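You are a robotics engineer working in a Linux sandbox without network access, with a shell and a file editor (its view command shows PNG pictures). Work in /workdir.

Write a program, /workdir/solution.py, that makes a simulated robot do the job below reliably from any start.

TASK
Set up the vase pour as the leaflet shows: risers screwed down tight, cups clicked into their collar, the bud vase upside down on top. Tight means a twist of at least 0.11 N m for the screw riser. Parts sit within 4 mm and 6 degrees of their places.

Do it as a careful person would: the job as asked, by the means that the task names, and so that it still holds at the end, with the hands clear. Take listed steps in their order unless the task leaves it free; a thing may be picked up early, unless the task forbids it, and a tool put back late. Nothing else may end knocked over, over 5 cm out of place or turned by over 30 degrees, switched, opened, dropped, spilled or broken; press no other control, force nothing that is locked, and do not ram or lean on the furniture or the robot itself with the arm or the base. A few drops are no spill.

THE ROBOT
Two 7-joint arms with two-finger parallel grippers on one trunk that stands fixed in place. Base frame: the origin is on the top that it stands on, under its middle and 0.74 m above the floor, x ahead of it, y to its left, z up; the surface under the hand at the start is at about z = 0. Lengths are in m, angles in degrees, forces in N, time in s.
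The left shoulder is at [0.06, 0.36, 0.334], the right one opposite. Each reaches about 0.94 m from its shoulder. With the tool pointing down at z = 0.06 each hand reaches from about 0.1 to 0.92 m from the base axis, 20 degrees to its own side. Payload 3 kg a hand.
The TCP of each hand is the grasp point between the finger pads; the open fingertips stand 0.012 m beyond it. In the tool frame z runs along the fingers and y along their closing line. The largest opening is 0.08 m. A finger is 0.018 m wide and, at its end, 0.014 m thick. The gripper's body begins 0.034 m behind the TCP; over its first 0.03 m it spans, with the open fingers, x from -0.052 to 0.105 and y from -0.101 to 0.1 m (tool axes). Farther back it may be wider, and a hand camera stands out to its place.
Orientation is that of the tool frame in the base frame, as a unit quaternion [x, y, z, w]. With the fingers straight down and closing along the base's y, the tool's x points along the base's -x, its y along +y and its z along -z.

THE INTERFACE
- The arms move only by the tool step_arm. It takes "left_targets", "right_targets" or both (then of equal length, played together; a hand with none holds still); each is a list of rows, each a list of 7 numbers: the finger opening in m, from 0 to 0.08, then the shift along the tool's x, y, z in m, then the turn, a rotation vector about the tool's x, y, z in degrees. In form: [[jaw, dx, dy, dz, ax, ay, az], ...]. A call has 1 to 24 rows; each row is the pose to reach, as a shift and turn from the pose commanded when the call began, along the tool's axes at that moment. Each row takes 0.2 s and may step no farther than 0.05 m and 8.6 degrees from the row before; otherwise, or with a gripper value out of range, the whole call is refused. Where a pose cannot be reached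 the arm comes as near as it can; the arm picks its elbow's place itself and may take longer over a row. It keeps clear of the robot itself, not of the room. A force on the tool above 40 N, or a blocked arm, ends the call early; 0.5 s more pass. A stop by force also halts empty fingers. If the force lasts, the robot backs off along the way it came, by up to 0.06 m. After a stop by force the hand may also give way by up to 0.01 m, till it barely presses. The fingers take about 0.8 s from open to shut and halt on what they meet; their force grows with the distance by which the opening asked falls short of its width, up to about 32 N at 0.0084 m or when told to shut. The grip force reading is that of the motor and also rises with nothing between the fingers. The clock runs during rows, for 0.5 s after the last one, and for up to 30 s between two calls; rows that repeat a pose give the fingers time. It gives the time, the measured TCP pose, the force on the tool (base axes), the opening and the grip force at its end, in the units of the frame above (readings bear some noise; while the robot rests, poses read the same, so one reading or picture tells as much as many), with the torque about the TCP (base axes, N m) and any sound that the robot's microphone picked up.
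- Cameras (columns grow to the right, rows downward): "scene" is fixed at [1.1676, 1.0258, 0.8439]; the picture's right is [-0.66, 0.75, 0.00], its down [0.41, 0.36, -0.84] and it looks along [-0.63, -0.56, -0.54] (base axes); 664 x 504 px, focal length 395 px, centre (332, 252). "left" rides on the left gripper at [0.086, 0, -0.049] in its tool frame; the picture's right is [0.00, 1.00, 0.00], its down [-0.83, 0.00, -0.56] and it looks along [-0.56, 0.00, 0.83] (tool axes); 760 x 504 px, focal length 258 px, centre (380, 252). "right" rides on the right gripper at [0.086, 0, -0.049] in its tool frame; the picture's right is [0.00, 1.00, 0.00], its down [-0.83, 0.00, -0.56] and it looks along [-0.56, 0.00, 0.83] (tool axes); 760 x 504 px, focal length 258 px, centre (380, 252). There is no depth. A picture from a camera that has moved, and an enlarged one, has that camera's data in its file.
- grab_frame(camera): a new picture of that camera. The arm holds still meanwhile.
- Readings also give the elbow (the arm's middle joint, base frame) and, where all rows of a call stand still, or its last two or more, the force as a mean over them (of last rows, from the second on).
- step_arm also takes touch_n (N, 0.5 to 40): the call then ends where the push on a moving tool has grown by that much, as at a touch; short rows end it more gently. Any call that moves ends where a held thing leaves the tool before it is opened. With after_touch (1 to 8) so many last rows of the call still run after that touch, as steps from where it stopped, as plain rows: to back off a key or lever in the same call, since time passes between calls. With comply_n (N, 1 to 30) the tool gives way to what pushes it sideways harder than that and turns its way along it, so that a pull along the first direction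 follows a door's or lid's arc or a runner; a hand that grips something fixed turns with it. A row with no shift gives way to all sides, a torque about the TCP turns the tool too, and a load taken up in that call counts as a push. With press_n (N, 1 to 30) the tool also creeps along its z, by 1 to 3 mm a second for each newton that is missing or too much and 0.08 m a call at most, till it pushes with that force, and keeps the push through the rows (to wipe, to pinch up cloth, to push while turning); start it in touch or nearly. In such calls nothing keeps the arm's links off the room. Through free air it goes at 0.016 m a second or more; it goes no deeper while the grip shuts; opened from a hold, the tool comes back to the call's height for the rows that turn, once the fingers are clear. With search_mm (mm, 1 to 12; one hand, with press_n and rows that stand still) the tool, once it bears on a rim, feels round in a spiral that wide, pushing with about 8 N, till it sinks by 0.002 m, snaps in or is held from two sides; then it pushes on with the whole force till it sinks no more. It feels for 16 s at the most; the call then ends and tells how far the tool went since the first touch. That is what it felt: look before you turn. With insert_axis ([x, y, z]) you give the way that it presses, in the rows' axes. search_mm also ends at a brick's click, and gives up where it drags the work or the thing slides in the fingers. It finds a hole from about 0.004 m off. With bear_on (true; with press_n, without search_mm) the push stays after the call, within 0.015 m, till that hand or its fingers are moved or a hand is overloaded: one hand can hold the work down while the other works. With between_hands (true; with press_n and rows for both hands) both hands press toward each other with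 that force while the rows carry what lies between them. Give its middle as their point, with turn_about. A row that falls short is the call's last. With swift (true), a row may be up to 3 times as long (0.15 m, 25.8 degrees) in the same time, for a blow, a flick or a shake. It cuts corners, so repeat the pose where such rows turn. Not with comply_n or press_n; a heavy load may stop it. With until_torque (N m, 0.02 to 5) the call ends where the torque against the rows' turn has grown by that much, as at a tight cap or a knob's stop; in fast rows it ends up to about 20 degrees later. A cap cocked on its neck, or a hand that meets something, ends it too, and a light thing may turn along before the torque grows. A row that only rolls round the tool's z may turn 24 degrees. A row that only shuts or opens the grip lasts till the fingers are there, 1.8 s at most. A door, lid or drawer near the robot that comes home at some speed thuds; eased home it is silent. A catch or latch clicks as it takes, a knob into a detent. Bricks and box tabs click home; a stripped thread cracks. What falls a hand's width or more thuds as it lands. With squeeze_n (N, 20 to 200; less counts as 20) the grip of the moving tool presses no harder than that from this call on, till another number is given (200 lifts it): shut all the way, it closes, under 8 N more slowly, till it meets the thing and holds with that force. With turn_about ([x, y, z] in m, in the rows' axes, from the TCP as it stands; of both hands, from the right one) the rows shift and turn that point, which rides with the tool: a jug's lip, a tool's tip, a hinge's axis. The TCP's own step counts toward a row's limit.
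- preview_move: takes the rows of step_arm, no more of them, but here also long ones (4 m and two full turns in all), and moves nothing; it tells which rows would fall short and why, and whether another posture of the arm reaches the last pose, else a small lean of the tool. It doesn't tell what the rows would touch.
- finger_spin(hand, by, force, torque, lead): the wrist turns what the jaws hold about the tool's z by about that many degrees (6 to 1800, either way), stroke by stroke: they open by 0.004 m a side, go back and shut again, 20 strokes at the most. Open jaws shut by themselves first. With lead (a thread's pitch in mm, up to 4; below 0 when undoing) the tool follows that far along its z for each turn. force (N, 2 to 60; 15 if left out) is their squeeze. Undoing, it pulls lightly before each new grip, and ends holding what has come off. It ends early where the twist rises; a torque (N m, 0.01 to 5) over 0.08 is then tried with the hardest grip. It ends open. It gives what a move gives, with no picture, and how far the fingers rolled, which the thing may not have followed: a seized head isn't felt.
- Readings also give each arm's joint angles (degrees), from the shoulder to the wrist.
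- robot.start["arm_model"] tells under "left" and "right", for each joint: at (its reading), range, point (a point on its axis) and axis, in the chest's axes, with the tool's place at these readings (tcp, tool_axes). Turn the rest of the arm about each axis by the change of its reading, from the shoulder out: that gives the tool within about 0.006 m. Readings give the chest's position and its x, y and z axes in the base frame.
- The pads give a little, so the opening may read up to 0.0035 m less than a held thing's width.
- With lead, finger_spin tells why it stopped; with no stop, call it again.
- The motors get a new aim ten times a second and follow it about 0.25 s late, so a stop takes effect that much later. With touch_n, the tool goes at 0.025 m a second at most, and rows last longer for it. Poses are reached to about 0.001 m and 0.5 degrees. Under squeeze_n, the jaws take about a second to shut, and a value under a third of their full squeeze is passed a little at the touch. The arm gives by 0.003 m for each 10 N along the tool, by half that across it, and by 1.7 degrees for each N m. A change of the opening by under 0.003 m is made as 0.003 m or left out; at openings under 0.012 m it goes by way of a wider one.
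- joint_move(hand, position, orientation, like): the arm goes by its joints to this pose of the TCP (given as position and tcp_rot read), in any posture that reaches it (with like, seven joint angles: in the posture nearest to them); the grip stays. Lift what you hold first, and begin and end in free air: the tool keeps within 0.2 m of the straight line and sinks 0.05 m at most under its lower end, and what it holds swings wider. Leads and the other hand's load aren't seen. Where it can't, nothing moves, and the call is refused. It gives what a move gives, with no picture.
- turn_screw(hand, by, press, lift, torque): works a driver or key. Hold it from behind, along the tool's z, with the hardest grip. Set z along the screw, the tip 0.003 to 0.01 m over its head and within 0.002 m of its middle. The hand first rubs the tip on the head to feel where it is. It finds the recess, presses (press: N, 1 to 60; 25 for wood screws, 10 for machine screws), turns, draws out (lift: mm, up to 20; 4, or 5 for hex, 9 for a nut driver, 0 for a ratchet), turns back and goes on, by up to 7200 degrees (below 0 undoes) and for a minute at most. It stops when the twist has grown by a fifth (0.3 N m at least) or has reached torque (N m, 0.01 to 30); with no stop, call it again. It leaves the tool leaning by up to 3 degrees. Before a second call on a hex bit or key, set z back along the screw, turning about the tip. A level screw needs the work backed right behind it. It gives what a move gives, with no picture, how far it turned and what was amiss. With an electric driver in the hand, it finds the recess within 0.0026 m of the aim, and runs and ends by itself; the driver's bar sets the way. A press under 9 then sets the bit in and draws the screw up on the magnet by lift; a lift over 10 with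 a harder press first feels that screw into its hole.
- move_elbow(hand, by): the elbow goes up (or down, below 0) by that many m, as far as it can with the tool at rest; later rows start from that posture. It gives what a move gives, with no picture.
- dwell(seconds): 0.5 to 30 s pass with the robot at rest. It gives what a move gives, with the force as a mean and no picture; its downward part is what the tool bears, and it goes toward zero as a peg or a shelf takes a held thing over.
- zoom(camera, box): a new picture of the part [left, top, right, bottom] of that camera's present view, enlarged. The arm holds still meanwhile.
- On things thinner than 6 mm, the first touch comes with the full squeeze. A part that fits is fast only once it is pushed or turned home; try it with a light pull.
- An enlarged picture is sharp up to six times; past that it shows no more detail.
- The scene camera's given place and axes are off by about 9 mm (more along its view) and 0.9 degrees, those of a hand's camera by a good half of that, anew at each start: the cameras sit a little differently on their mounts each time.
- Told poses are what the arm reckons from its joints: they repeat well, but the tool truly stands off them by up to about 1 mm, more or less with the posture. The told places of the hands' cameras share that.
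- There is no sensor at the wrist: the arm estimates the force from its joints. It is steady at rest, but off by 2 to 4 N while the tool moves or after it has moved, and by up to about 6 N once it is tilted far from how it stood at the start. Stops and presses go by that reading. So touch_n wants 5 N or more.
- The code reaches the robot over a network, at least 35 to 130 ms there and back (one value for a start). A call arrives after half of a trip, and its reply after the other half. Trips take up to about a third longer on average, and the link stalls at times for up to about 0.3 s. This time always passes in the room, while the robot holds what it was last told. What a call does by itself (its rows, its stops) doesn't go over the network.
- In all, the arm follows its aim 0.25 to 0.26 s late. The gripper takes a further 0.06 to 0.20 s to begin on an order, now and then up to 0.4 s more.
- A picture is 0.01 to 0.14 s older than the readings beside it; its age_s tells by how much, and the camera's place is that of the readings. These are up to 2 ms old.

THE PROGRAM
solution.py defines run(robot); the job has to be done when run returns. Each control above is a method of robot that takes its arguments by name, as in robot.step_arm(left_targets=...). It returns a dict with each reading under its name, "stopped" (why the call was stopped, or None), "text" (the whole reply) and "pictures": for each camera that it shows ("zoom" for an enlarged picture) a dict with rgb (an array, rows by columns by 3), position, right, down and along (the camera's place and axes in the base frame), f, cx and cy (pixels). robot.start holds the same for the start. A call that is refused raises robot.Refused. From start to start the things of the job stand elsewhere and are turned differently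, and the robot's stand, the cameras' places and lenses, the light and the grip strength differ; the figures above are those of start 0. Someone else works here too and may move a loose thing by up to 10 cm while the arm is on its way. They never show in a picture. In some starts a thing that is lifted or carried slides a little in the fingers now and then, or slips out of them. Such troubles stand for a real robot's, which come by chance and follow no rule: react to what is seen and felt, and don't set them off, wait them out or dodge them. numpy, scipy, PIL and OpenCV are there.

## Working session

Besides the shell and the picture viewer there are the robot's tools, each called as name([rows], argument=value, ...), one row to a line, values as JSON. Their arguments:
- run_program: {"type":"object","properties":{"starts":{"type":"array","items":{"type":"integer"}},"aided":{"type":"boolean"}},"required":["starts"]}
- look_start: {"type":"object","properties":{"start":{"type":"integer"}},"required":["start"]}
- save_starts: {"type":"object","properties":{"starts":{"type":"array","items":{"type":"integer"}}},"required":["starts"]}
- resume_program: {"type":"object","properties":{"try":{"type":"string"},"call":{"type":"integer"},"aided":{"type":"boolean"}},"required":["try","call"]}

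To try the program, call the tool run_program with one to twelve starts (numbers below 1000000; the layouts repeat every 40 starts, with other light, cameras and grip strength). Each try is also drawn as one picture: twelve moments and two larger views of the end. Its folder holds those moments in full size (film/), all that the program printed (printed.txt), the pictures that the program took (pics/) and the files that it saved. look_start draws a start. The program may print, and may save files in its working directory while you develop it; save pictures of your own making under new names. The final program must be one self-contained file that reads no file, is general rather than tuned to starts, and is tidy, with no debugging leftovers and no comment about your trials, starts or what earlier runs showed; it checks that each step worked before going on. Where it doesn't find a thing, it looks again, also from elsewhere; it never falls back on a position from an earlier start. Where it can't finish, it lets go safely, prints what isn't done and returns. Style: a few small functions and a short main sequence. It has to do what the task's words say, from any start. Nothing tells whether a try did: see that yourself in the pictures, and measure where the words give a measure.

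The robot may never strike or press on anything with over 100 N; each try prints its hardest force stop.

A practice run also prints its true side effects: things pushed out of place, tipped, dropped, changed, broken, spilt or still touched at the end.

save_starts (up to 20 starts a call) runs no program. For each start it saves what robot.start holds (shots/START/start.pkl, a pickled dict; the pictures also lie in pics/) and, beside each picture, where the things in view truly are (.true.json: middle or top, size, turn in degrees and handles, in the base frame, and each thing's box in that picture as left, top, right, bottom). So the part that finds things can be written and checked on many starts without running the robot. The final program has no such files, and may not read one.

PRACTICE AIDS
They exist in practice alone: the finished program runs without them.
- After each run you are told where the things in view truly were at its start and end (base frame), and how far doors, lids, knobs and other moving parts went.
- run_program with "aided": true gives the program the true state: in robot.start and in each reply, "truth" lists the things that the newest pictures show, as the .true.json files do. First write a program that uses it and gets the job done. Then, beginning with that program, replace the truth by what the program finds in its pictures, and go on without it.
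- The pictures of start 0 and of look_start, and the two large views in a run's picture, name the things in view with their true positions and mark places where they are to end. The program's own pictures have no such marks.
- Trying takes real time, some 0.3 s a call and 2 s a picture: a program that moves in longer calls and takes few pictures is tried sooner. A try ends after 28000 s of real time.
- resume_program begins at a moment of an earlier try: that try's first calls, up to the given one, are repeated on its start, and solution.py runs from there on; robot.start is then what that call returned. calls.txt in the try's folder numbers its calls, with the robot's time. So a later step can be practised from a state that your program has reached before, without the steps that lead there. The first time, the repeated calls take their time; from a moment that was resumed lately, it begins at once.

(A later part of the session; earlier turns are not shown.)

```bash
cd /workdir && cat src/a_geom.py src/b_kin.py src/c_shape.py
```

```text
"""Builds the pouring rig of the leaflet: risers, canvas, level, wide cup, collar, slim cup, vase."""
from contextlib import suppress
from dataclasses import dataclass, replace
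from functools import cached_property
from itertools import product

import cv2
import numpy as np
from scipy.optimize import least_squares
from scipy.spatial.transform import Rotation

X, Y, Z = np.eye(3)
OPEN = 0.08
ANY_MOTION = np.eye(6)
FLAT_MOTION, LEVEL_MOTION = ANY_MOTION[[0, 1, 5]], ANY_MOTION[[0, 1, 2, 5]]


class Trouble(Exception):
    """A step did not work out."""


class Refusal(Trouble):
    """The robot would not take a call."""


class Blocked(Trouble):
    """The hand has no room at a point."""

    def __init__(self, text, point):
        super().__init__(text)
        self.point = point


# ---------------------------------------------------------------- geometry

def unit(v):
    v = np.asarray(v, float)
    return v / (np.linalg.norm(v, axis=-1, keepdims=True) + 1e-12)


def turn(axis, degrees):
    return Rotation.from_rotvec(unit(axis) * np.radians(degrees)).as_matrix()


def heading(degrees):
    return turn(Z, degrees) @ X


def bearing(v):
    return np.degrees(np.arctan2(v[1], v[0]))


def angle(a, b):
    return np.degrees(np.arccos(np.clip(unit(a) @ unit(b), -1, 1)))


def flat_gap(a, b):
    return np.linalg.norm((a - b)[:2])


def wrap(degrees, period=360):
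    return (degrees + period / 2) % period - period / 2


def axes(z, x=None):
    """A rotation whose z axis is z and whose x axis is as near to x as can be."""
    z = unit(z)
    x = np.eye(3)[np.argmin(np.abs(z))] if x is None else x
    x = unit(x - z * (x @ z))
    return np.column_stack([x, np.cross(z, x), z])


def pose(p=(0, 0, 0), rot=np.eye(3)):
    T = np.eye(4)
    T[:3, :3], T[:3, 3] = rot, p
    return T


FLIP = pose(rot=turn(X, 180))


def shifted(T, by):
    return pose(T[:3, 3] + by, T[:3, :3])


def apply(T, points):
    return np.asarray(points) @ T[:3, :3].T + T[:3, 3]


def inverse(T):
    return pose(-T[:3, :3].T @ T[:3, 3], T[:3, :3].T)


def nudge(v):
    """The small motion given by three shifts and a rotation vector."""
    return pose(v[:3], Rotation.from_rotvec(v[3:6]).as_matrix())


def downward(yaw, pitch=0):
    """Fingers down; at yaw 0 the camera looks ahead, and pitch swings it back."""
    return turn(Z, yaw) @ turn(Y, pitch) @ np.diag([-1.0, 1.0, -1.0])


def raised(T, level):
    return shifted(T, Z * max(level - T[2, 3], 0))


def line(A, B, step, degrees):
    """Evenly spaced poses from A (left out) to B."""
    shift = B[:3, 3] - A[:3, 3]
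    spin = Rotation.from_matrix(A[:3, :3].T @ B[:3, :3]).as_rotvec()
    n = max(1, int(np.ceil(max(np.linalg.norm(shift) / step, np.degrees(np.linalg.norm(spin)) / degrees))))
    return [pose(A[:3, 3] + shift * t, A[:3, :3] @ Rotation.from_rotvec(spin * t).as_matrix())
            for t in np.arange(1, n + 1) / n]


def arch(A, B, level, step, degrees):
    """Poses from A (left out) up to level, across and down to B."""
    stops = [A, raised(A, level), raised(B, level), B]
    return np.array([T for a, b in zip(stops, stops[1:]) if np.any(a != b) for T in line(a, b, step, degrees)] or [B])
# ---------------------------------------------------------------- arm kinematics

class Chain:
    """One arm's kinematics, for a batch of postures at a time."""

    def __init__(self, start, side):
        model = start["arm_model"][side]
        chest = pose(start["chest position"], np.transpose(start["chest axes"]))
        self.zero, self.limits = np.radians(model["at"]), np.radians(model["range"])
        self.points, self.axes = apply(chest, model["point"]), unit(model["axis"]) @ chest[:3, :3].T
        tool = Rotation.from_matrix(np.transpose(model["tool_axes"])).as_matrix()
        self.tool = chest @ pose(model["tcp"], tool)
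        self.cross = np.array([np.cross(np.eye(3), a) for a in self.axes])

    def forward(self, q):
        """Tool poses, and a point and the direction of every joint's axis."""
        rot, shift = np.broadcast_to(np.eye(3), (len(q), 3, 3)), np.zeros((len(q), 3))
        points, directions = [], []
        for point, axis, K, a in zip(self.points, self.axes, self.cross, (q - self.zero).T[:, :, None, None]):
            points.append(rot @ point + shift)
            directions.append(rot @ axis)
            rot = rot @ (np.eye(3) + np.sin(a) * K + (1 - np.cos(a)) * (K @ K))
            shift = points[-1] - rot @ point
        T = np.tile(np.eye(4), (len(q), 1, 1))
        T[:, :3, :3], T[:, :3, 3] = rot, shift
        return T @ self.tool, np.stack(points, 1), np.stack(directions, 1)

    def solve(self, q, goal, rounds, free=np.ones(7)):
        """Least joint motion toward goal, as the arm itself does it. Gives postures and which arrived."""
        for _ in range(rounds):
            T, points, directions = self.forward(q)
            spin = Rotation.from_matrix(goal[..., :3, :3] @ T[:, :3, :3].transpose(0, 2, 1)).as_rotvec()
            error = np.hstack([goal[..., :3, 3] - T[:, :3, 3], spin])
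            if np.abs(error).max() < 2e-4:
                break
            J = np.concatenate([np.cross(directions, T[:, None, :3, 3] - points), directions], 2) * free[:, None]
            step = (J @ np.linalg.solve(J.transpose(0, 2, 1) @ J + 1e-4 * np.eye(6), error[..., None]))[..., 0]
            q = q + step / np.maximum(1, np.abs(step).max(1, keepdims=True) / 0.4)
        return q, np.abs(error).max(1) < 1e-3

    def room(self, q):
        """Degrees left to the nearest joint limit or to a stretched elbow."""
        margin = np.minimum(q - self.limits[:, 0], self.limits[:, 1] - q).min(-1)
        return np.minimum(np.degrees(margin), np.degrees(q[..., 3]) - 35)

    def strain(self, q):
        """A cost for a swung-out elbow, a twisted forearm and joints near their limits."""
        return (q[..., 2] / 1.2) ** 2 + (q[..., 4] / 2) ** 2 + np.maximum(1 - self.room(q) / 25, 0)

    def postures(self, goal):
        """Elbow-up postures that reach goal, the most comfortable first."""
        swivel = np.radians([0, 20, -20, 40, -40, 65, -65])
        q = np.tile(np.radians([0, 15, 0, 110, 0, 60, 0]), (len(swivel), 1))
        wrist = goal[:3, 3] - 0.23 * goal[:3, 2] - self.points[0]
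        q[:, 0], q[:, 2] = np.arctan2(wrist[1], wrist[0]) * self.axes[0, 2] - swivel, swivel
        have = self.forward(q[:1])[0][0]
        twist = Rotation.from_matrix(have[:3, :3].T @ goal[:3, :3]).as_quat()
        q[:, 6] += 2 * np.arctan2(twist[2], twist[3]) * np.sign(self.axes[6] @ self.tool[:3, 2])
        q, arrived = self.solve(q, goal, 25, np.array([1.0, 1, 0, 1, 1, 1, 1]))
        middle = self.limits.mean(1)
        q = middle + wrap(q - middle, 2 * np.pi)
        return [q[i] for i in np.argsort(self.strain(q)) if arrived[i] and self.room(q[i]) > 8]

    def follow(self, q, poses):
        """The postures that the arm passes through along poses, or None if it cannot follow them."""
        path, least = [], min(5, self.room(q) - 1)
        for T in poses:
            ahead, arrived = self.solve(q[None], T, 6)
            if not arrived[0] or self.room(ahead[0]) < least or np.abs(ahead[0] - q).max() > 0.5:
                return None
            q = ahead[0]
            path.append(q)


# ---------------------------------------------------------------- shapes

CORNERS = np.array([[x, y, z] for x in (-1, 1) for y in (-1, 1) for z in (-1, 1)], float)


def lathed(*profile):
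    """The sections of a round thing, from (height, radius) pairs in mm."""
    return np.array([[z, 0, 0, r, 0] for z, r in profile]) / 1000


def slab(length, width, height, radius=0, top=None, lean=0):
    """The sections of a boxy thing, in mm; top is its length and width up there, lean the top's shift along y."""
    return np.array([[z, x / 2 - radius, y / 2 - radius, radius, shift]
                     for z, (x, y), shift in ((0, (length, width), 0), (height, top or (length, width), lean))]) / 1000


class Kind:
    """A shape as a stack of tapering pieces along z, with its origin at half height."""

    def __init__(self, name, paint, sections):
        self.name, self.paint, self.height, self.round = name, paint, sections[-1, 0], not sections[0, 1]
        sections = sections - [self.height / 2, 0, 0, 0, 0]
        self.pieces = [(low, high) for low, high in zip(sections, sections[1:]) if high[0] > low[0]]
        around = np.array([heading(a) for a in np.arange(11.25, 360, 22.5)])
        square = np.clip(around * 1.7, -1, 1)
        self.skin = np.vstack([square * [x, y, 0] + r * around + [0, shift, z] for low, high in self.pieces
                               for z, x, y, r, shift in np.linspace(low, high, 2 + int((high[0] - low[0]) / 0.02))])
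        self.reach = np.linalg.norm(self.skin, axis=1).max()
        self.half = np.abs(sections[:, [1, 2, 0]]).max(0) + sections[:, 3].max() * (X + Y)

    def distance(self, p):
        """Signed distance of points, given in the thing's own frame, from its surface."""
        best = np.inf
        for low, high in self.pieces:
            share = np.clip((p[..., 2] - low[0]) / (high[0] - low[0]), 0, 1)
            x, y, r, shift = (low[k] + share * (high[k] - low[k]) if high[k] != low[k] else low[k] for k in (1, 2, 3, 4))
            side = corner_distance(np.abs(p[..., 0]) - x, np.abs(p[..., 1] - shift) - y) - r
            best = np.minimum(best, corner_distance(side, np.maximum(low[0] - p[..., 2], p[..., 2] - high[0])))
        return best


def corner_distance(a, b):
    return np.sqrt(np.maximum(a, 0) ** 2 + np.maximum(b, 0) ** 2) + np.minimum(np.maximum(a, b), 0)


@dataclass(eq=False)
class Thing:
    kind: Kind
    T: np.ndarray

    @property
    def middle(self):
        return self.T[:3, 3]

    @property
    def axis(self):
        return self.T[:3, 2]

    @property
    def skin(self):
        return apply(self.T, self.kind.skin)

    def distance(self, points):
        return self.kind.distance(apply(inverse(self.T), points))


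def cuboid(middle, size, frame=np.eye(4)):
    """A plain obstacle, given in m."""
    return Thing(Kind("obstacle", None, slab(*np.multiply(size, 1000))), frame @ pose(middle))


def post(foot, radius, height, frame=np.eye(4)):
    kind = Kind("obstacle", None, lathed((0, radius * 1000), (height * 1000, radius * 1000)))
    return Thing(kind, frame @ pose(foot + Z * height / 2))


# Each part is described the way up in which it is built in.
RISER = Kind("riser", "red", lathed((0, 17.9), (35, 17.9), (35, 5.8), (45, 4.5)))
SLIM = Kind("slim cup", "red", lathed((0, 15.7), (4, 14.7), (115, 18.4)))
WIDE = Kind("wide cup", "red", lathed((0, 35), (2, 35), (2, 33.2), (66, 21.8), (75, 21.6)))
COLLAR = Kind("collar", "green", lathed((0, 27.5), (14, 27.5), (14, 20.3), (25, 20.3)))
VASE = Kind("vase", "blue", lathed((0, 28.8), (34, 24.2), (104, 25.2)))
LEVEL = Kind("level", "level", slab(97, 15.6, 27))
CANVAS = Kind("canvas", "grey", slab(202.5, 152, 17))
PAN = Kind("pan", "grey", slab(234, 179, 20, 17, top=(273, 218)))
BOARD = Kind("board", "board", slab(290, 220, 9))
LEAFLET = Kind("leaflet", "grey", slab(423, 193, 265, top=(423, 10), lean=-52))
STUDS = np.array([[x, y, 0] for x in (-0.0635, 0.0635) for y in (-0.038, 0.038)])
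STUD_TIP, FINGERTIP = 0.028, 0.012


def finger_boxes(jaw):
    """Middles and half sizes of the boxes that hold the fingers, in the tool frame."""
    links = [(0.007, 0.003, 0.007, 0.009), (0.012, -0.012, 0.007, 0.007), (0.017, -0.022, 0.008, 0.006),
             (0.019, -0.034, 0.009, 0.008)]
    return [(np.array([0, side * (jaw / 2 + y), z]), np.array([0.0095, dy, dz]))
            for side in (-1, 1) for y, z, dy, dz in links]
```

```bash
cd /workdir && cat src/d_cam.py src/e_see.py src/f_world.py
```

```text
# ---------------------------------------------------------------- cameras

MOUNT = pose([0.086, 0, -0.049], axes([-0.5625, 0, 0.8269], Y))
DESK_COLOUR = np.array([132, 110, 87])


def paint_masks(rgb):
    """Which pixels of a white-balanced picture show which paint; gleams and stains within a patch belong to it."""
    image = np.log(cv2.GaussianBlur(rgb.astype(np.float32), (0, 0), 0.7) + 6)
    warm, yellow, light = image[..., 0] - image[..., 1], image[..., 1] - image[..., 2], image[..., 1] - np.log(116)
    green, blue = (warm < -0.06) & (yellow > 0.12), (warm < -0.07) & (yellow < 0.12)
    wood = (np.abs(warm - 0.22) < 0.14) & (yellow > 0.12) & (light > -0.9)
    usual = cv2.blur((light + yellow) * wood, (251, 251)) / (cv2.blur(wood * 1.0, (251, 251)) + 1e-6)
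    glass = (warm < np.where(light < -0.1, 0.08, -0.05)) & (yellow < 0.35) & (light > -1.1)
    glass &= cv2.blur(blue * 1.0, (61, 61)) > 0.02
    pink = warm - 1.5 * np.abs(yellow) > 0.14
    masks = {"red": (warm > 0.45) | pink, "green": green, "blue": blue | glass, "teal": warm < -0.08,
             "level": green | ((light < -0.55) & (warm + yellow < 0.3)), "grey": warm + yellow < 0.22,
             "wood": wood, "board": wood & (light + yellow > usual + 0.1),
             "yellow": (np.abs(warm) < 0.15) & (yellow > 0.6) & (light > 0)}
    for paint, mask in masks.items():
        _, labels, stats, _ = cv2.connectedComponentsWithStats((~mask).astype(np.uint8), connectivity=4)
        holes = stats[:, cv2.CC_STAT_AREA] < {"grey": 8000, "wood": 300}.get(paint, 1200)
        masks[paint] = (mask | holes[labels]).astype(np.uint8)
    return masks


@dataclass
class View:
    """A picture with its camera: told is the reported pose, fix corrects the mount and gain the colours."""
    rgb: np.ndarray
    told: np.ndarray
    f: float
    middle: np.ndarray
    jaw: float
    fix: np.ndarray
    gain: np.ndarray

    @classmethod
    def of(cls, picture, jaw, fix, gain):
        rot = Rotation.from_matrix(np.transpose([picture[k] for k in ("right", "down", "along")])).as_matrix()
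        middle = np.array([picture["cx"], picture["cy"]]) - 0.5
        return cls(np.asarray(picture["rgb"], np.uint8), pose(picture["position"], rot), picture["f"], middle, jaw, fix, gain)

    @cached_property
    def T(self):
        return self.told @ self.fix

    @property
    def eye(self):
        return self.T[:3, 3]

    @cached_property
    def masks(self):
        return paint_masks(self.rgb * self.gain)

    @cached_property
    def clear(self):
        """Mask of the pixels that the camera's own hand does not hide."""
        mask = np.ones(self.rgb.shape[:2], np.uint8)
        tool = self.told @ inverse(MOUNT)
        for middle, half in [*finger_boxes(self.jaw), ([0, 0, -0.055], [0.024, 0.1, 0.018])]:
            corners = apply(tool, middle + CORNERS * (np.array(half) + 0.0012))
            cv2.fillConvexPoly(mask, cv2.convexHull(self.project(corners).astype(np.int32)), 0)
        return mask

    def project(self, points):
        local = apply(inverse(self.T), points)
        return np.clip(self.middle + self.f * local[..., :2] / np.maximum(local[..., 2:], 1e-3), -5000, 5000)

    def rays(self, pixels):
        flat = (np.asarray(pixels, float) - self.middle) / self.f
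        return unit(np.concatenate([flat, np.ones_like(flat[..., :1])], -1) @ self.T[:3, :3].T)

    def sample(self, image, points):
        """What an image of this view holds at a grid or a list of points in the room; 0 outside the picture."""
        pixels = self.project(points).astype(np.float32)
        values = cv2.remap(image, pixels.reshape(-1, *pixels.shape[-2:]), None, cv2.INTER_LINEAR)
        return values.reshape(pixels.shape[:-1] + image.shape[2:])


def eye_pose(eye, yaw, pitch):
    """The tool pose that puts the hand's camera at eye."""
    rot = downward(yaw, pitch)
    return pose(eye - rot @ MOUNT[:3, 3], rot)


def floor_grid(x_range, y_range, z, pitch):
    x, y = np.meshgrid(np.arange(*x_range, pitch), np.arange(*y_range, pitch), indexing="ij")
    return np.stack([x, y, np.full_like(x, z)], -1)


def track_marks(views, reach):
    """Follows paint marks near the middle of the table through the views: pixels, NaN where unseen."""
    pitch, half = 0.0008, 11
    grid = floor_grid((0.25, 0.8), (-0.45, 0.45), 0.006, pitch)
    maps, valid = [], []
    for view in views:
        lab = view.sample(cv2.cvtColor(view.rgb.astype(np.float32) / 255, cv2.COLOR_RGB2LAB), grid)
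        maps.append(lab * np.float32([0.3, 1, 1]))
        valid.append(cv2.erode(view.sample(view.clear, grid), np.ones((2 * half + 1,) * 2)))
    edge = half + reach + 1
    tracks = []
    for first in range(0, len(views), 2):
        inner = np.pad(valid[first][edge:-edge, edge:-edge], edge)
        marks = cv2.goodFeaturesToTrack(maps[first][..., 1] - 0.5 * maps[first][..., 2], 100, 0.003, 9, mask=inner, blockSize=9)
        for col, row in marks[:, 0].astype(int):
            patch = maps[first][row - half:row + half + 1, col - half:col + half + 1]
            track = np.full((len(views), 2), np.nan)
            for k, view in enumerate(views):
                match = cv2.matchTemplate(maps[k][row - edge:row + edge + 1, col - edge:col + edge + 1], patch, cv2.TM_CCOEFF_NORMED)
                i, j = np.array(np.unravel_index(match[1:-1, 1:-1].argmax(), (2 * reach + 1,) * 2)) + 1
                if match[i, j] > 0.85 and valid[k][row + i - reach - 1, col + j - reach - 1]:
                    di, dj = vertex(*match[i - 1:i + 2, j]), vertex(*match[i, j - 1:j + 2])
                    track[k] = view.project(grid[row, col] + pitch * np.array([i + di - reach - 1, j + dj - reach - 1, 0]))
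            if np.isfinite(track[:, 0]).sum() >= 4:
                tracks.append(track)
    return np.array(tracks)


def vertex(before, peak, after):
    """Where the parabola through three even samples has its top."""
    return np.clip(0.5 * (after - before) / np.maximum(2 * peak - before - after, 1e-9), -1, 1)


def ray_misses(views, tracks):
    """By how far each ray misses the point where the rays of its track meet best."""
    seen = np.isfinite(tracks[..., 0])
    rays = np.stack([view.rays(np.nan_to_num(tracks[:, k])) for k, view in enumerate(views)], 1)
    eyes = np.array([view.eye for view in views])
    across = (np.eye(3) - rays[..., None] * rays[..., None, :]) * seen[..., None, None]
    points = np.linalg.solve(across.sum(1), np.einsum("tvij,vj->ti", across, eyes)[..., None])[..., 0]
    return np.einsum("tvij,tvj->tvi", across, points[:, None] - eyes), points


def calibrate(views):
    """The correction of a hand camera's mount under which its views agree, and the gain that evens out its colours."""
    v = np.zeros(6)
    for reach in (22, 6):
        tracks = track_marks([replace(view, fix=nudge(v)) for view in views], reach)
        if len(tracks) < 12:
            raise Trouble("too few marks on the table to calibrate a hand camera")

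        def misses(v):
            return ray_misses([replace(view, fix=nudge(v)) for view in views], tracks)[0]

        for limit in (0.002, 0.0008, 0.0006):
            v = least_squares(lambda v: np.r_[misses(v).ravel(), v * 0.005], v, loss="cauchy", f_scale=limit / 2).x
            worst = np.linalg.norm(misses(v), axis=2).max(1)
            tracks = tracks[worst <= max(2 * limit, np.median(worst))]
    grid = floor_grid((0.35, 0.7), (-0.5, 0.5), 0, 0.01)
    desk = np.vstack([view.sample(view.rgb, grid)[view.sample(view.clear, grid) > 0] for view in views])
    return nudge(v), DESK_COLOUR / np.median(desk, 0)




# ---------------------------------------------------------------- finding things in pictures

def outline(views, paint):
    """Rays through the outlines of a paint's patches: eye, direction, outward normal and angular length of each."""
    found = [np.zeros((0, 10))]
    for view in views:
        inside = cv2.erode(view.clear, np.ones((7, 7)), borderValue=0)
        for contour in cv2.findContours(view.masks[paint], cv2.RETR_LIST, cv2.CHAIN_APPROX_NONE)[0]:
            pixels = contour[:, 0]
            if len(pixels) > 30:
                chord = unit(np.roll(pixels, -3, 0) - np.roll(pixels, 3, 0))
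                edge = pixels + 0.45 * chord[:, ::-1] * [-1, 1]
                rays = view.rays(edge)
                normals = unit(np.cross(rays, view.rays(edge + chord)))
                table = np.column_stack([np.tile(view.eye, (len(rays), 1)), rays, normals, np.full(len(rays), 1 / view.f)])
                found.append(table[inside[pixels[:, 1], pixels[:, 0]] > 0])
    return np.vstack(found)


def rays_near(thing, rays, most):
    off = np.linalg.norm(np.cross(thing.middle - rays[:, :3], rays[:, 3:6]), axis=1)
    near = rays[off < thing.kind.reach + 0.015]
    stride = 1 + len(near) // most
    return near[::stride] * np.r_[np.ones(9), stride]


def grazes(thing, rays):
    """For outline rays: their nearest point to the thing, and their gap to it (large if it faces away)."""
    eyes, directions, normals = rays[:, :3], rays[:, 3:6], rays[:, 6:9]
    points = eyes + directions * np.sum((thing.middle - eyes) * directions, 1, keepdims=True)
    for span, count in ((1, 21), (0.1, 7), (0.025, 7)):
        along = points[:, None] + directions[:, None] * np.linspace(-span, span, count)[:, None] * thing.kind.reach
        gaps = thing.distance(along)
        points = along[np.arange(len(rays)), gaps.argmin(1)]
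    facing = thing.distance(points + 0.004 * normals) - thing.distance(points - 0.004 * normals) > 0.002
    return points, np.where(facing, gaps.min(1), 1)


def fit(thing, rays, free=ANY_MOTION, scales=(8, 6, 4, 3, 2, 1.5, 1, 1)):
    """A copy of a thing, moved by the motions in free till the outline rays graze it."""
    for scale in np.array(scales) / 1000:
        near = rays_near(thing, rays, 400 if scale > 0.0015 else 1200)
        points, gaps = grazes(thing, near)
        J = np.hstack([near[:, 6:9], np.cross(points - thing.middle, near[:, 6:9])])
        weights = 1 / (1 + (gaps / scale) ** 2) ** 2
        damping = np.diag([1, 1, 1] + [thing.kind.reach ** 2] * 3) / 2
        v = free.T @ np.linalg.solve(free @ (J.T * weights @ J + damping) @ free.T, free @ (J.T @ (weights * gaps)))
        thing = Thing(thing.kind, pose(thing.middle + v[:3], nudge(v)[:3, :3] @ thing.T[:3, :3]))
    return thing


def support(thing, views, rays):
    """The share of a thing's outline that the views bear out."""
    expected = 0.05
    for view in views:
        hull = cv2.convexHull(view.project(thing.skin).astype(np.int32))
        expected += np.sum(cv2.polylines(np.zeros_like(view.clear), [hull], True, 1) & view.clear) / view.f
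    near = rays_near(thing, rays, 2000)
    return np.sum(near[:, 9] * np.exp(-(grazes(thing, near)[1] / (0.0014 + 0.006 * thing.kind.reach)) ** 2)) / expected


def best_fit(kind, starts, views, rays, free, doubt=lambda thing: 0):
    """The best of the fits from several starting poses, and its support; doubt counts against a fit."""
    fits = [fit(Thing(kind, T), rays, free) for T in starts]
    return max(((thing, support(thing, views, rays)) for thing in fits), key=lambda pair: pair[1] - doubt(pair[0]))


def settled(thing):
    """The nearest pose in which a thing would stand or lie on level ground."""
    kind, up = thing.kind, thing.T[2, :3]
    if kind.round and abs(up[2]) < 0.7:
        rests = [unit(unit(up * (X + Y)) + Z * slope) for slope in np.arange(-0.2, 0.2, 0.004)]
        rest = max(rests, key=lambda rest: (kind.skin @ rest).min())
    else:
        rest = max([X, Y, Z, -X, -Y, -Z], key=lambda rest: rest @ up)
    return thing.T @ pose(rot=turn(np.cross(rest, up), angle(rest, up)))


def refit(thing, views, doubt=None):
    """A thing fitted anew, resting level if that suits the views, and its support; in doubt also the other way round."""
    kind, rays = thing.kind, outline(views, thing.kind.paint)
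    if doubt and kind.round:
        best, backing = best_fit(kind, [thing.T, thing.T @ FLIP], views, rays, ANY_MOTION,
                                 lambda fitted: doubt(fitted) + 0.04 * (fitted.axis @ thing.axis < 0))
    else:
        best, backing = best_fit(kind, [thing.T], views, rays, ANY_MOTION)
    level, level_backing = best_fit(kind, [settled(best)], views, rays, LEVEL_MOTION)
    return (level, level_backing) if level_backing > 0.94 * backing else (best, backing)


def lacks_vial(level, views):
    """Whether the views look at the face of the level that is taken for its top, and no vial shows there."""
    face = apply(level.T, floor_grid((-0.012, 0.013), (-0.003, 0.004), LEVEL.height / 2, 0.003))
    facing = [view for view in views if angle(view.eye - level.middle, level.axis) < 70]
    return facing and all(view.sample(view.masks["yellow"], face).mean() < 0.1 for view in facing)


def occupied(views, paint, points):
    """How surely each point lies in something of this paint; a view in which other parts hide it has no say."""
    votes, voters = 0, 0
    for view in views:
        others = view.masks["red"] | view.masks["green"] | view.masks["blue"] | view.masks["grey"] * (paint == "board")
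        votes = votes + view.sample(view.clear & view.masks[paint], points).astype(np.float32)
        voters = voters + view.sample(view.clear & (view.masks[paint] | 1 - others), points).astype(np.float32)
    return np.where(voters >= 2, (votes / np.maximum(voters, 1)) ** 3, 0.3)


def vacated(thing, view):
    """Whether the bare ground shows where a thing should be."""
    core = apply(thing.T, 0.7 * thing.kind.skin)
    bare = view.clear & (view.masks["wood"] | view.masks["grey"]) & 1 - view.masks[thing.kind.paint]
    return view.sample(bare, core).mean() > 0.2


def rested(kind, rot, spot):
    """The pose in which a thing that is turned by rot just touches the ground at the height of spot."""
    return pose(spot - Z * (kind.skin @ rot[2]).min(), rot)


def resting_turns(kind):
    if kind.round:
        return [axes(Z), axes(-Z)][:1 if kind is RISER else 2] + [axes(heading(a)) for a in range(0, 360, 20)]
    yaws = range(-135, -44, 5) if kind is LEAFLET else range(0, 180, 6)
    return [turn(Z, a) @ axes(up).T for a in yaws for up in ((Z, Y, X) if kind is LEVEL else (Z,))]


def search(kind, count, views, known=(), ground=0.0, free=FLAT_MOTION, least=0.4, doubt=lambda thing: 0):
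    """Finds up to count things of a kind anywhere on the desk, apart from the known ones."""
    z = ground + min(0.016, 1.4 * kind.half.min())
    grid = floor_grid((0.05, 0.9), (-0.72, 0.72), z, 0.003)
    span = 0.003 * (int(kind.reach / 0.003) + 4)
    patch = floor_grid((-span, span + 0.001), (-span, span + 0.001), z, 0.003)
    taken, rays = occupied(views, kind.paint, grid), outline(views, kind.paint)
    rests, scores, found = [rested(kind, rot, Z * ground) for rot in resting_turns(kind)], [], []
    for thing in known:
        taken[(thing.kind.paint == kind.paint) & (thing.distance(grid + Z * (thing.middle[2] - z)) < 0)] = 0
    for T in rests:
        gap = Thing(kind, T).distance(patch)
        core, halo = gap < 0, (gap > 0.003) & (gap < 0.012)
        scores.append(cv2.filter2D(taken, -1, core / core.sum() - 0.6 * halo / halo.sum(), borderType=cv2.BORDER_CONSTANT))
    scores = np.array(scores)
    for thing in known:
        scores[:, thing.distance(grid) < 0] = 0
    for _ in range(count + 6):
        _, row, col = np.unravel_index(scores.argmax(), scores.shape)
        window = np.s_[max(row - 4, 0):row + 5, max(col - 4, 0):col + 5]
        local = scores[(slice(None), *window)].reshape(len(rests), -1)
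        if len(found) == count or local.max() < 0.15:
            break
        starts = [shifted(rests[k], grid[window].reshape(-1, 3)[local[k].argmax()] * [1, 1, 0])
                  for k in np.argsort(-local.max(1))[:10] if local[k].max() > 0.7 * local.max()]
        best, backing = best_fit(kind, starts, views, rays, free, doubt)
        scores[:, np.linalg.norm(grid - grid[row, col], axis=2) < max(0.015, 0.25 * kind.reach)] = 0
        apart = all(thing.distance(best.middle) > 0.4 * kind.half.min() for thing in [*known, *found])
        if backing - doubt(best) > least and apart:
            found.append(best)
            scores[:, best.distance(grid) < 0.004] = 0
    return found


# ---------------------------------------------------------------- room to move

def rod(a, b, radius):
    """A row of balls, each as x, y, z and radius."""
    return np.linspace([*a, radius], [*b, radius], 2 + int(np.linalg.norm(np.subtract(a, b)) / radius))


def beads(points, radius):
    return np.column_stack([points, np.full(len(points), radius)])


PALM = np.vstack([rod((x, -y, z), (x, y, z), radius) for x, y, z, radius in (
    (0, 0.078, -0.068, 0.036), (0.011, 0.092, -0.046, 0.014), (-0.011, 0.092, -0.046, 0.014),
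    (-0.044, 0.01, -0.05, 0.013), (-0.04, 0.01, -0.072, 0.019), (0.08, 0.008, -0.071, 0.029),
    (0.045, 0.005, -0.09, 0.026), (0, 0, -0.135, 0.05), (0, 0, -0.175, 0.052), (0, 0, -0.22, 0.056))])


def hand_balls(jaw, held=None):
    """Balls in the tool frame that cover the hand and what it holds."""
    spots = np.array(list(product((-1, 0, 1), (-1, 1), (-1, 1))))
    fingers = np.vstack([middle + spots * half for middle, half in finger_boxes(jaw)])
    return np.vstack([PALM, beads(fingers, 0.001), beads(held.skin if held else np.zeros((0, 3)), 0)])


def carried(balls, poses):
    """Balls of a moving frame at each of its poses."""
    points = balls[:, :3] @ poses[:, :3, :3].transpose(0, 2, 1) + poses[:, None, :3, 3]
    return np.concatenate([points, np.broadcast_to(balls[:, 3:], (*points.shape[:2], 1))], 2)


def arm_balls(chain, postures, hand):
    """Balls that cover hand, wrist and forearm in each posture."""
    poses, joints, directions = chain.forward(postures)
    wrist = [(joints[:, 5] + side * directions[:, 5], 0.078) for side in (-0.06, -0.02, 0.02, 0.06)]
    forearm = [(joints[:, 5] + t * (joints[:, 3] - joints[:, 5]), 0.09 + 0.02 * t) for t in np.linspace(0.17, 1, 6)]
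    return np.concatenate([carried(hand, poses), np.stack([beads(*link) for link in wrist + forearm], 1)], 1)


def gap_between(a, b):
    """For two sets of balls, or two equally long series of them, how far they stay apart."""
    apart = np.linalg.norm(a[..., :, None, :3] - b[..., None, :, :3], axis=-1)
    return (apart - a[..., :, None, 3] - b[..., None, :, 3]).min((-1, -2))


PAN_PIECES = [cuboid((0, 0, -0.007), (0.25, 0.2, 0.006)),
              *(cuboid((side * 0.126, 0, 0), (0.022, 0.218, 0.02)) for side in (-1, 1)),
              *(cuboid((0, side * 0.0985, 0), (0.273, 0.022, 0.02)) for side in (-1, 1)),
              *(post(stud - Z * 0.01, 0.006, STUD_TIP) for stud in STUDS)]


class Scene:
    """What is known of the desk: furniture that stays, the pan, the parts built on it and the loose ones."""

    def __init__(self):
        self.fixed, self.boards, self.built, self.loose = [], [], [], []
        self.pan, self.desk, self.cleared, self.setbacks = None, None, np.zeros(3), 0

    def part(self, kind):
        """The pan, or what was last built in of a kind, if anything."""
        return {thing.kind: thing for thing in [self.pan, *self.built]}.get(kind)

    def count(self, kind):
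        return sum(thing.kind is kind for thing in self.built)

    def whims(self, count):
        """Chance costs that make the same plan less likely after each setback."""
        return np.random.uniform(0, 0.4 * min(self.setbacks, 3), count)

    def obstacles(self):
        pan = [Thing(piece.kind, self.pan.T @ piece.T) for piece in PAN_PIECES] if self.pan else []
        return [*self.fixed, *self.boards, *pan, *self.built, *self.loose]

    def gaps(self, balls, without=()):
        """For each set of balls, how far it stays from the desk and from each obstacle (told up to 0.05 m)."""
        points, radii = balls[..., :3], balls[..., 3]
        gaps = [(points[..., 2] - radii).min(-1)]
        for thing in self.obstacles():
            if thing not in without:
                local = apply(inverse(thing.T), points)
                near = (np.abs(local) - thing.kind.half).max(-1) < radii + 0.05
                gap = np.full(radii.shape, 0.05)
                gap[near] = thing.kind.distance(local[near]) - radii[near]
                gaps.append(gap.min(-1))
        return np.minimum(np.stack(gaps, -1), 0.05)

    def risk(self, balls, without=()):
        """For each set of balls, a cost that grows as things come close and is infinite where they touch."""
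        gaps = self.gaps(balls, without)
        return np.where(gaps.min(-1) > 0, np.exp(-np.abs(gaps) / 0.005).sum(-1), np.inf)

    def drop(self, thing):
        """How far a thing is above the desk, a board, the pan's floor or the canvas; below 0 if sunk in."""
        skin, floor = thing.skin, 0
        for other in self.obstacles():
            if other.kind in (BOARD, CANVAS, PAN_PIECES[0].kind) and other.middle[2] < thing.middle[2] - 0.005:
                over = (np.abs(apply(inverse(other.T), skin)) < other.kind.half)[:, :2].all(1)
                floor = np.maximum(floor, over * (other.middle[2] + other.kind.half[2]))
        return (skin[:, 2] - floor).min()

    def doubt(self, thing):
        """A cost for a pose in which a thing floats or is sunk."""
        on_stud = self.pan and min(flat_gap(thing.middle, stud) for stud in apply(self.pan.T, STUDS)) < 0.006
        return 0.25 * (thing.axis[2] < 0.9) if on_stud else np.clip(40 * (abs(self.drop(thing)) - 0.003), 0, 0.25)

    def move_pan(self, T):
        for thing in self.built:
            thing.T = T @ inverse(self.pan.T) @ thing.T
        self.pan.T = T

    def free_spots(self, thing, radius, near, count=6):
        """Level places with room around them where a thing of that radius can be put down, the best first."""
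        spots = floor_grid((0.3, 0.76), (-0.52, 0.53), 0, 0.015).reshape(-1, 3)
        spots = spots[[cv2.pointPolygonTest(self.desk, tuple(spot[:2]), True) > 0.05 + radius for spot in spots]]
        for board in self.boards:
            inside = (np.abs(apply(inverse(board.T), spots)) - board.kind.half)[:, :2].max(1)
            spots[inside < 0, 2] = board.kind.height
            spots = spots[np.abs(inside) > radius + 0.005]
        others = [other for other in self.obstacles() if other is not thing and other not in self.boards]
        room = np.min([np.minimum(other.distance(spots + Z * 0.015) - 0.05 * (other.kind is CANVAS),
                                  other.distance(spots + Z * 0.25) - 0.09) for other in others], 0) - radius
        cramped = np.maximum(0.44 - np.hypot(spots[:, 0] - 0.06, np.abs(spots[:, 1]) - 0.36), 0)
        score = np.where(room > 0.012, np.minimum(room, 0.09), -1) - 0.15 * np.linalg.norm(spots - near, axis=1) - 0.6 * cramped
        best = []
        while len(best) < count and score.max() > -1:
            best.append(spots[score.argmax()])
            score[np.linalg.norm(spots - best[-1], axis=1) < 0.07] = -1
        return best
```

```bash
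cd /workdir && cat src/g_arm.py src/h_survey.py
```

```text
# ---------------------------------------------------------------- the arms

DETOURS = [np.radians([turn_in, -lift, 0, bend, 0, wrist, 0]) for lift, bend, wrist, turn_in in sorted(
    product((0, 12, 25, 45), (0, 20, -20), (0, 35), (0, 15, -15)), key=np.linalg.norm)]
BACK_OFF, LIFT = 0.06, 0.03
LEVELS = (0, 0.075, 0.09, 0.11, 0.135, 0.16, 0.195, 0.23, 0.28, 0.33, 0.38)


class Arm:
    """One arm with its hand and camera; held is the thing in the fingers, posed in the tool frame."""

    def __init__(self, robot, side, scene):
        self.robot, self.side, self.scene, self.chain = robot, side, scene, Chain(robot.start, side)
        self.mirror = np.array([1, 1 if side == "right" else -1, 1])
        self.fix, self.gain, self.jaw = np.eye(4), np.ones(3), OPEN
        self.held = self.grasp = self.other = None
        self.read(robot.start)

    def read(self, reply):
        side = self.side
        self.T = pose(reply[f"{side}_position"], Rotation.from_quat(reply[f"{side}_tcp_rot"]).as_matrix())
        self.q, self.width = np.radians(reply[f"{side}_joint angles"]), reply[f"{side}_width"]
        if self.held and self.width < 0.5 * self.held.kind.half[1]:
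            name, self.held = self.held.kind.name, None
            raise Trouble(f"the {name} is no longer in the fingers")

    def call(self, control, **arguments):
        try:
            reply = getattr(self.robot, control)(**arguments)
        except self.robot.Refused as refusal:
            raise Refusal(f"{control} was refused: {refusal}") from None
        self.read(reply)
        return reply

    def rows(self, poses):
        moves = [inverse(self.T) @ T for T in poses]
        rows = [[self.jaw, *T[:3, 3], *Rotation.from_matrix(T[:3, :3]).as_rotvec(degrees=True)] for T in moves]
        return {f"{self.side}_targets": np.array(rows).tolist()}

    def set_jaw(self, jaw, **options):
        if jaw != self.jaw or options:
            self.jaw = jaw
            self.call("step_arm", **self.rows([self.T] * 2), **options)

    def slide(self, goal, step=0.025, **options):
        """Moves the tool toward goal in a straight line; tells whether nothing stopped it."""
        poses = line(self.T, goal, step, 7)
        return not any(self.call("step_arm", **self.rows(poses[k:k + 24]), **options)["stopped"]
                       for k in range(0, len(poses), 24))

    def move(self, goal, **options):
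        """A slide that has to arrive."""
        if np.abs(goal - self.T).max() > 0.0005:
            if not self.slide(goal, **options) or np.linalg.norm((goal - self.T)[:3, 3]) > 0.005:
                raise Trouble(f"the {self.side} hand was held up")

    def sink(self, goal):
        """Feels its way toward goal till the tool is held up; tells whether that happened."""
        while True:
            before = self.T
            if self.slide(goal, step=0.002, touch_n=5):
                return False
            if np.linalg.norm((self.T - before)[:3, 3]) < 0.0015:
                return True

    def is_clear(self, postures, balls, margin=0.0, without=()):
        return self.scene.gaps(arm_balls(self.chain, postures, balls), without).min() > margin

    def keeps_off(self, postures, balls, margin):
        """Whether the arm keeps a gap of margin, less only near the ends, when it passes through postures."""
        balls = arm_balls(self.chain, postures, balls)
        other = arm_balls(self.other.chain, self.other.q[None], PALM[::3])
        gaps, tips = np.column_stack([self.scene.gaps(balls), gap_between(balls, other)]), balls[:, len(PALM), :3]
        need = [gaps[end] - 0.2 * np.abs(gaps[end]) - 0.0005 + 0.15 * np.linalg.norm(tips - tips[end], axis=1)[:, None]
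                for end in (0, -1)]
        return np.all(gaps >= np.minimum(np.minimum(*need), margin))

    def way(self, posture, T, shift):
        """The postures on a straight way from T, or None."""
        return self.chain.follow(posture, [T, *line(T, shifted(T, shift), 0.015, 7)])

    def can_leave(self, posture, T, exits, balls, margin=0.0, without=()):
        ways = (self.way(posture, T, shift) for shift in exits)
        return all(way is not None and self.is_clear(way, balls, margin, without) for way in ways)

    def posture(self, T, balls, exits=(Z * 0.01,), margin=0.0, without=()):
        """A posture that reaches T and can leave it by each of the shifts in exits, or None."""
        return next((q for q in self.chain.postures(T) if self.can_leave(q, T, exits, balls, margin, without)), None)

    def swing(self, posture):
        """Goes to a posture by the joints, in pieces that bow little, so as to keep to the way that was checked."""
        between, size = (self.q + posture) / 2, np.abs(posture - self.q)
        middle, end = self.chain.forward(np.array([between, posture]))[0]
        bow = (middle - (self.T + end) / 2)[:3, 3]
        if size[:6].max() < 1.2 and np.linalg.norm(bow) < 0.1 and middle[2, 3] > min(self.T[2, 3], end[2, 3]) - 0.025:
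            try:
                if self.call("joint_move", hand=self.side, position=end[:3, 3].tolist(), like=np.degrees(posture).tolist(),
                             orientation=Rotation.from_matrix(end[:3, :3]).as_quat().tolist())["stopped"]:
                    raise Trouble(f"the {self.side} arm was held up")
                return
            except Refusal:
                if size.max() < 0.2:
                    raise
        self.swing(between)
        self.swing(posture)

    def glide(self, goal, exits=()):
        """Goes to goal by the lowest straight way after which the exits stay open; tells whether there is one."""
        balls = hand_balls(self.width, self.held)
        for level in LEVELS:
            postures = self.chain.follow(self.q, [self.T, *arch(self.T, goal, level, 0.02, 6)])
            if postures is not None and self.chain.room(postures[-1]) > 10 and self.keeps_off(postures, balls, 0.016):
                if self.can_leave(postures[-1], goal, exits, balls[:0]):
                    for stop in (raised(self.T, level), raised(goal, level), goal):
                        self.move(stop)
                    return True
        return False

    def travel(self, goal, posture):
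        """Swings to goal, rising and sinking at the ends and bending its way as far as the things between ask for."""
        balls, ends = hand_balls(self.width, self.held), []
        for level in LEVELS[:1] + LEVELS[3::2]:
            rise, sink = (Z * max(level - T[2, 3], 0) for T in (self.T, goal))
            up, down = self.way(self.q, self.T, rise), self.way(posture, goal, sink)
            if up is not None and down is not None and self.keeps_off(up, balls, 0) and self.is_clear(down, balls):
                ends.append((rise, sink, up[-1], down[-1]))
        for detour, (rise, sink, first, last) in product(DETOURS, ends):
            stops = [first, (first + last) / 2 + detour, last] if detour.any() else [first, last]
            postures = np.vstack([np.linspace(a, b, 4 + int(np.abs(a - b).max() / 0.07)) for a, b in zip(stops, stops[1:])])
            room = self.chain.room(postures)
            if room.min() > min(7, room[0], room[-1]) - 1 and self.keeps_off(postures, balls, 0.03):
                self.move(shifted(self.T, rise))
                for stop in stops[1:]:
                    self.swing(stop)
                return self.move(goal) if sink.any() else None
        if not self.glide(goal):
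            raise Trouble(f"no free way for the {self.side} arm")

    def approach(self, T, posture, shift):
        """Goes to where a straight move back along shift ends at T; what is held is carried low and evenly."""
        if not (self.held and self.glide(shifted(T, shift), (-shift, -shift - BACK_OFF * T[:3, 2]))):
            self.travel(shifted(T, shift), self.way(posture, T, shift)[-1])

    def retreat(self, shifts):
        """Moves by the first of the shifts that leaves room, or else by the one that leaves the most."""
        balls, options = hand_balls(self.width, self.held), []
        for shift in shifts:
            way = self.way(self.q, self.T, shift)
            if way is not None:
                options.append((min(self.scene.gaps(arm_balls(self.chain, way[1:], balls)).min(), 0), shift))
        if options:
            self.move(shifted(self.T, max(options, key=lambda option: option[0])[1]), step=0.015)

    def park(self):
        """Makes room for the other arm."""
        if self.T[1, 3] * self.mirror[1] > -0.39 or self.T[2, 3] < 0.3:
            for x, y in product((0.42, 0.52), (-0.46, -0.4)):
                rest = pose(self.mirror * (x, y, 0.34), downward(0))
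                if (posture := self.posture(rest, PALM)) is not None:
                    return self.travel(rest, posture)

    def look(self):
        picture = self.robot.grab_frame(camera=self.side)["pictures"][self.side]
        return View.of(picture, self.width, self.fix, self.gain)

    def look_from(self, tools):
        """A view from each of the tool poses that can be reached."""
        self.set_jaw(OPEN)
        views = []
        for T in tools:
            posture = self.posture(T, hand_balls(OPEN), margin=0.03)
            if posture is not None:
                self.travel(T, posture)
                views.append(self.look())
        return views

    def inspect(self, thing):
        """Two close views of a thing, from either side."""
        heights = max(0.2, 1.8 * thing.kind.reach) + np.array([0, 0.06, 0.13])
        outward = bearing(thing.middle - self.chain.points[0]) + (0, 20, -20)[self.scene.setbacks % 3]
        for height, aside, yaw, back in product(heights, (0, 0.5, -0.5), outward + np.array([0, 40, -40]), (0.1, 0.5, -0.2)):
            eyes = [thing.middle + height * (Z + turn(Z, yaw) @ (-back, aside + side, 0)) for side in (-0.55, 0.55)]
            tools = [eye_pose(eye, yaw, 22 - 50 * back) for eye in eyes]
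            if all(self.posture(T, hand_balls(OPEN), margin=0.03) is not None for T in tools):
                return self.look_from(tools)
        raise Trouble(f"no place to see the {thing.kind.name} from")


def arm_for(arms, point):
    """The arm on the side of point, with the other one parked."""
    arm = arms[int(point[1] > 0.1)]
    arm.other.park()
    return arm


def move_together(arms, paths, **options):
    """Plays a path for each arm, of equal lengths; tells whether nothing stopped them."""
    for k in range(0, len(paths[0]), 24):
        rows = [arm.rows(path[k:k + 24]) for arm, path in zip(arms, paths)]
        reply = arms[0].call("step_arm", **rows[0], **rows[1], **options)
        arms[1].read(reply)
        if reply["stopped"]:
            return False
    return True


# ---------------------------------------------------------------- looking over the desk

# Eye, yaw and pitch of the right hand's views; the left hand takes their mirror images.
CROSSING_VIEWS = [((0.56, 0.01, 0.3), 200, 30), ((0.51, 0.09, 0.29), 110, 52), ((0.44, -0.17, 0.3), 60, 0),
                  ((0.52, 0, 0.3), -40, 30), ((0.48, -0.05, 0.36), 0, 25)]
SURVEY_VIEWS = [((0.42, -0.2, 0.4), 0, 22), ((0.62, -0.14, 0.37), 20, 28), ((0.62, -0.44, 0.37), 0, 28),
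                ((0.42, -0.44, 0.39), 0, 22)]
STANDPOINTS = [(0, 0, 0), (-0.06, 0.07, 0.05), (0.07, 0.03, -0.03)]
PARTS = {CANVAS: 1, WIDE: 1, VASE: 1, SLIM: 1, RISER: 4, COLLAR: 1, LEVEL: 1}
TEAL_STAIN = np.array([-0.063, 0.013, -0.004])


def tour(arms, side, stations, shift=(0, 0, 0)):
    arm = arms[side]
    arm.other.park()
    return arm.look_from([eye_pose(arm.mirror * np.add(eye, shift), arm.mirror[1] * yaw, pitch)
                          for eye, yaw, pitch in stations])


def first_look(arms, shift):
    """Calibrates both hand cameras; gives each one's survey views, and the crossing views of both."""
    sides, crossing = [], []
    for side, arm in enumerate(arms):
        close, wide = tour(arms, side, CROSSING_VIEWS, shift), tour(arms, side, SURVEY_VIEWS, shift)
        arm.fix, arm.gain = calibrate(close + wide)
        sides.append([replace(view, fix=arm.fix, gain=arm.gain) for view in wide])
        crossing += [replace(view, fix=arm.fix, gain=arm.gain) for view in close]
    return sides, crossing


def find_pan(views):
    """The pan, with its x axis pointing away from the teal stain, as in the leaflet."""
    for pan in search(PAN, 1, views):
        stain = TEAL_STAIN + floor_grid((-0.012, 0.012), (-0.012, 0.012), 0, 0.002)
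        return Thing(PAN, max((pan.T, pan.T @ pose(rot=turn(Z, 180))),
                              key=lambda T: occupied(views, "teal", apply(T, stain)).sum()))
    raise Trouble("the pan is not in sight")


def blobs(mask, grid, least):
    """The flat coordinates of the cells of each connected patch that has least cells or more."""
    count, labels = cv2.connectedComponents(cv2.morphologyEx(mask.astype(np.uint8), cv2.MORPH_OPEN, np.ones((2, 2))))
    return [np.float32(grid[labels == k, :2]) for k in range(1, count) if np.sum(labels == k) >= least]


def map_room(scene, views, crossing):
    """Notes the pan, the desk's outline, the boards and all that must not be touched."""
    pan = find_pan(views)
    known = search(CANVAS, 1, views, [pan], 0.036, ANY_MOTION)
    leaflet = search(LEAFLET, 1, views + crossing, [pan, *known], least=0.35)
    boards = search(BOARD, 2, views, least=0.2)
    grid = floor_grid((0.1, 0.95), (-0.85, 0.7), 0.002, 0.01)
    wood = blobs(occupied(views, "wood", grid) > 0.4, grid, 200)
    if not (known and leaflet and wood and len(boards) == 2):
        raise Trouble("the canvas, the leaflet or a parts board is not in sight")
    desk = cv2.convexHull(np.vstack(wood))
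    (_, wall), (front, left) = desk[:, 0].min(0), desk[:, 0].max(0)
    strange = np.min([thing.distance(grid + Z * 0.02) for thing in [pan, *known, *leaflet]], 0) > 0.045
    strange &= (grid[..., 0] < front - 0.02) & (grid[..., 1] > wall + 0.02) & (grid[..., 1] < left - 0.2)
    cloth = occupied(views, "grey", grid + Z * 0.02) - occupied(views, "blue", grid + Z * 0.02) > 0.6
    heaps = blobs(cloth & strange, grid, 60)
    scene.fixed = [*leaflet, cuboid((0.5, wall - 0.035, 0.5), (1.4, 0.1, 1)),
                   cuboid((0, 0, -0.02), (0.15, 0.1, 0.049), known[0].T),
                   *(post(np.array([0.05, y, 0]), 0.11, 0.14) for y in (-0.36, 0.36)),
                   *(cuboid((0, 0, 0.085), (*size, 0.17), pose((*middle, 0), turn(Z, yaw)))
                     for middle, size, yaw in map(cv2.minAreaRect, heaps))]
    scene.pan, scene.boards, scene.desk = pan, boards, desk


def find_parts(scene, sides):
    """Searches the desk, the pan and the canvas for the parts that are missing."""
    for kind, count in PARTS.items():
        near, far = sides[::-1] if kind in (CANVAS, WIDE, VASE) else sides
        for views, ground in product((near, far), (0.036, 0.047, 0.012) if kind is CANVAS else (0.006, 0.064)):
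            known = scene.built + scene.loose
            missing = count - sum(thing.kind is kind for thing in known)
            if missing > 0:
                found = search(kind, missing, views, known + scene.fixed * (kind is not CANVAS), ground, ANY_MOTION, doubt=scene.doubt)
                scene.loose += [thing for thing in found if cv2.pointPolygonTest(scene.desk, tuple(thing.middle[:2]), True) > -0.03]


def recognise(scene, sides):
    """The loose things that still show where they were noted; what has shifted on the canvas counts as loose again."""
    found = []
    for thing in scene.loose + scene.built[len(STUDS):]:
        seen, backing = refit(thing, sides[int(thing.middle[1] > 0.05)])
        if thing in scene.built:
            if backing > 0.2 and flat_gap(seen.middle, thing.middle) < 0.008:
                continue
            scene.built.remove(thing)
        if backing > 0.5:
            found.append(seen)
    return found


def survey(arms, scene):
    """Finds the pan and all loose parts, looking again from elsewhere while one is missing."""
    for shift in np.roll(STANDPOINTS, -(scene.setbacks // 2), 0):
        try:
            if scene.pan:
                sides = [tour(arms, side, SURVEY_VIEWS, shift) for side in (0, 1)]
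                follow_pan(scene, sides[0] + sides[1])
            else:
                sides, crossing = first_look(arms, shift)
                map_room(scene, sides[0] + sides[1], crossing)
        except Trouble as trouble:
            print("Looking again:", trouble)
            continue
        scene.loose = recognise(scene, sides)
        find_parts(scene, sides)
        if len(scene.built + scene.loose) == sum(PARTS.values()):
            return
    if not scene.pan:
        raise Trouble("the desk could not be made out")


def follow_pan(scene, views):
    """Notes where the pan is now; what is built on it has gone along."""
    pan, backing = best_fit(PAN, [scene.pan.T], views, outline(views, PAN.paint), FLAT_MOTION)
    if backing < 0.5:
        pan = find_pan(views)
        if pan.T[:3, 0] @ scene.pan.T[:3, 0] < 0:
            pan.T = pan.T @ pose(rot=turn(Z, 180))
    scene.move_pan(pan.T)


def look_closely(arm, thing):
    """Close views of a thing; the things around it must be where they were."""
    views = arm.inspect(thing)
    for other in arm.scene.loose + arm.scene.built[len(STUDS):]:
        if np.linalg.norm(other.middle - thing.middle) < 0.2 and all(vacated(other, view) for view in views):
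            raise Trouble(f"the {other.kind.name} has moved")
    return views


def measure(arm, thing, doubt=None):
    """Looks closely at a thing and notes its pose, and in the same views that of the canvas under it."""
    scene, views = arm.scene, look_closely(arm, thing)
    if thing is scene.pan:
        return follow_pan(scene, views)
    seen, backing = refit(thing, views, doubt)
    if backing < (0.25 if thing.kind is CANVAS else 0.4) or any(other.distance(seen.middle) < 0 for other in scene.built
                                                                  if other.kind is thing.kind and other is not thing):
        scene.loose = [other for other in scene.loose if other is not thing]
        raise Trouble(f"the {thing.kind.name} is not where it was")
    thing.T = seen.T @ FLIP if thing.kind is LEVEL and lacks_vial(seen, views) else seen.T
    canvas = scene.part(CANVAS)
    if canvas and canvas is not thing and flat_gap(thing.middle, canvas.middle) < 0.1:
        canvas.T = fit(canvas, outline(views, CANVAS.paint), FLAT_MOTION, (3, 2, 1.5, 1, 1)).T


def locate(arm, thing):
    """Measures a thing that lies about, which may be either way round and must touch the ground."""
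    measure(arm, thing, arm.scene.doubt)
    drop = arm.scene.drop(thing)
    thing.T = shifted(thing.T, -Z * drop * (abs(drop) < 0.004))
    return thing
```

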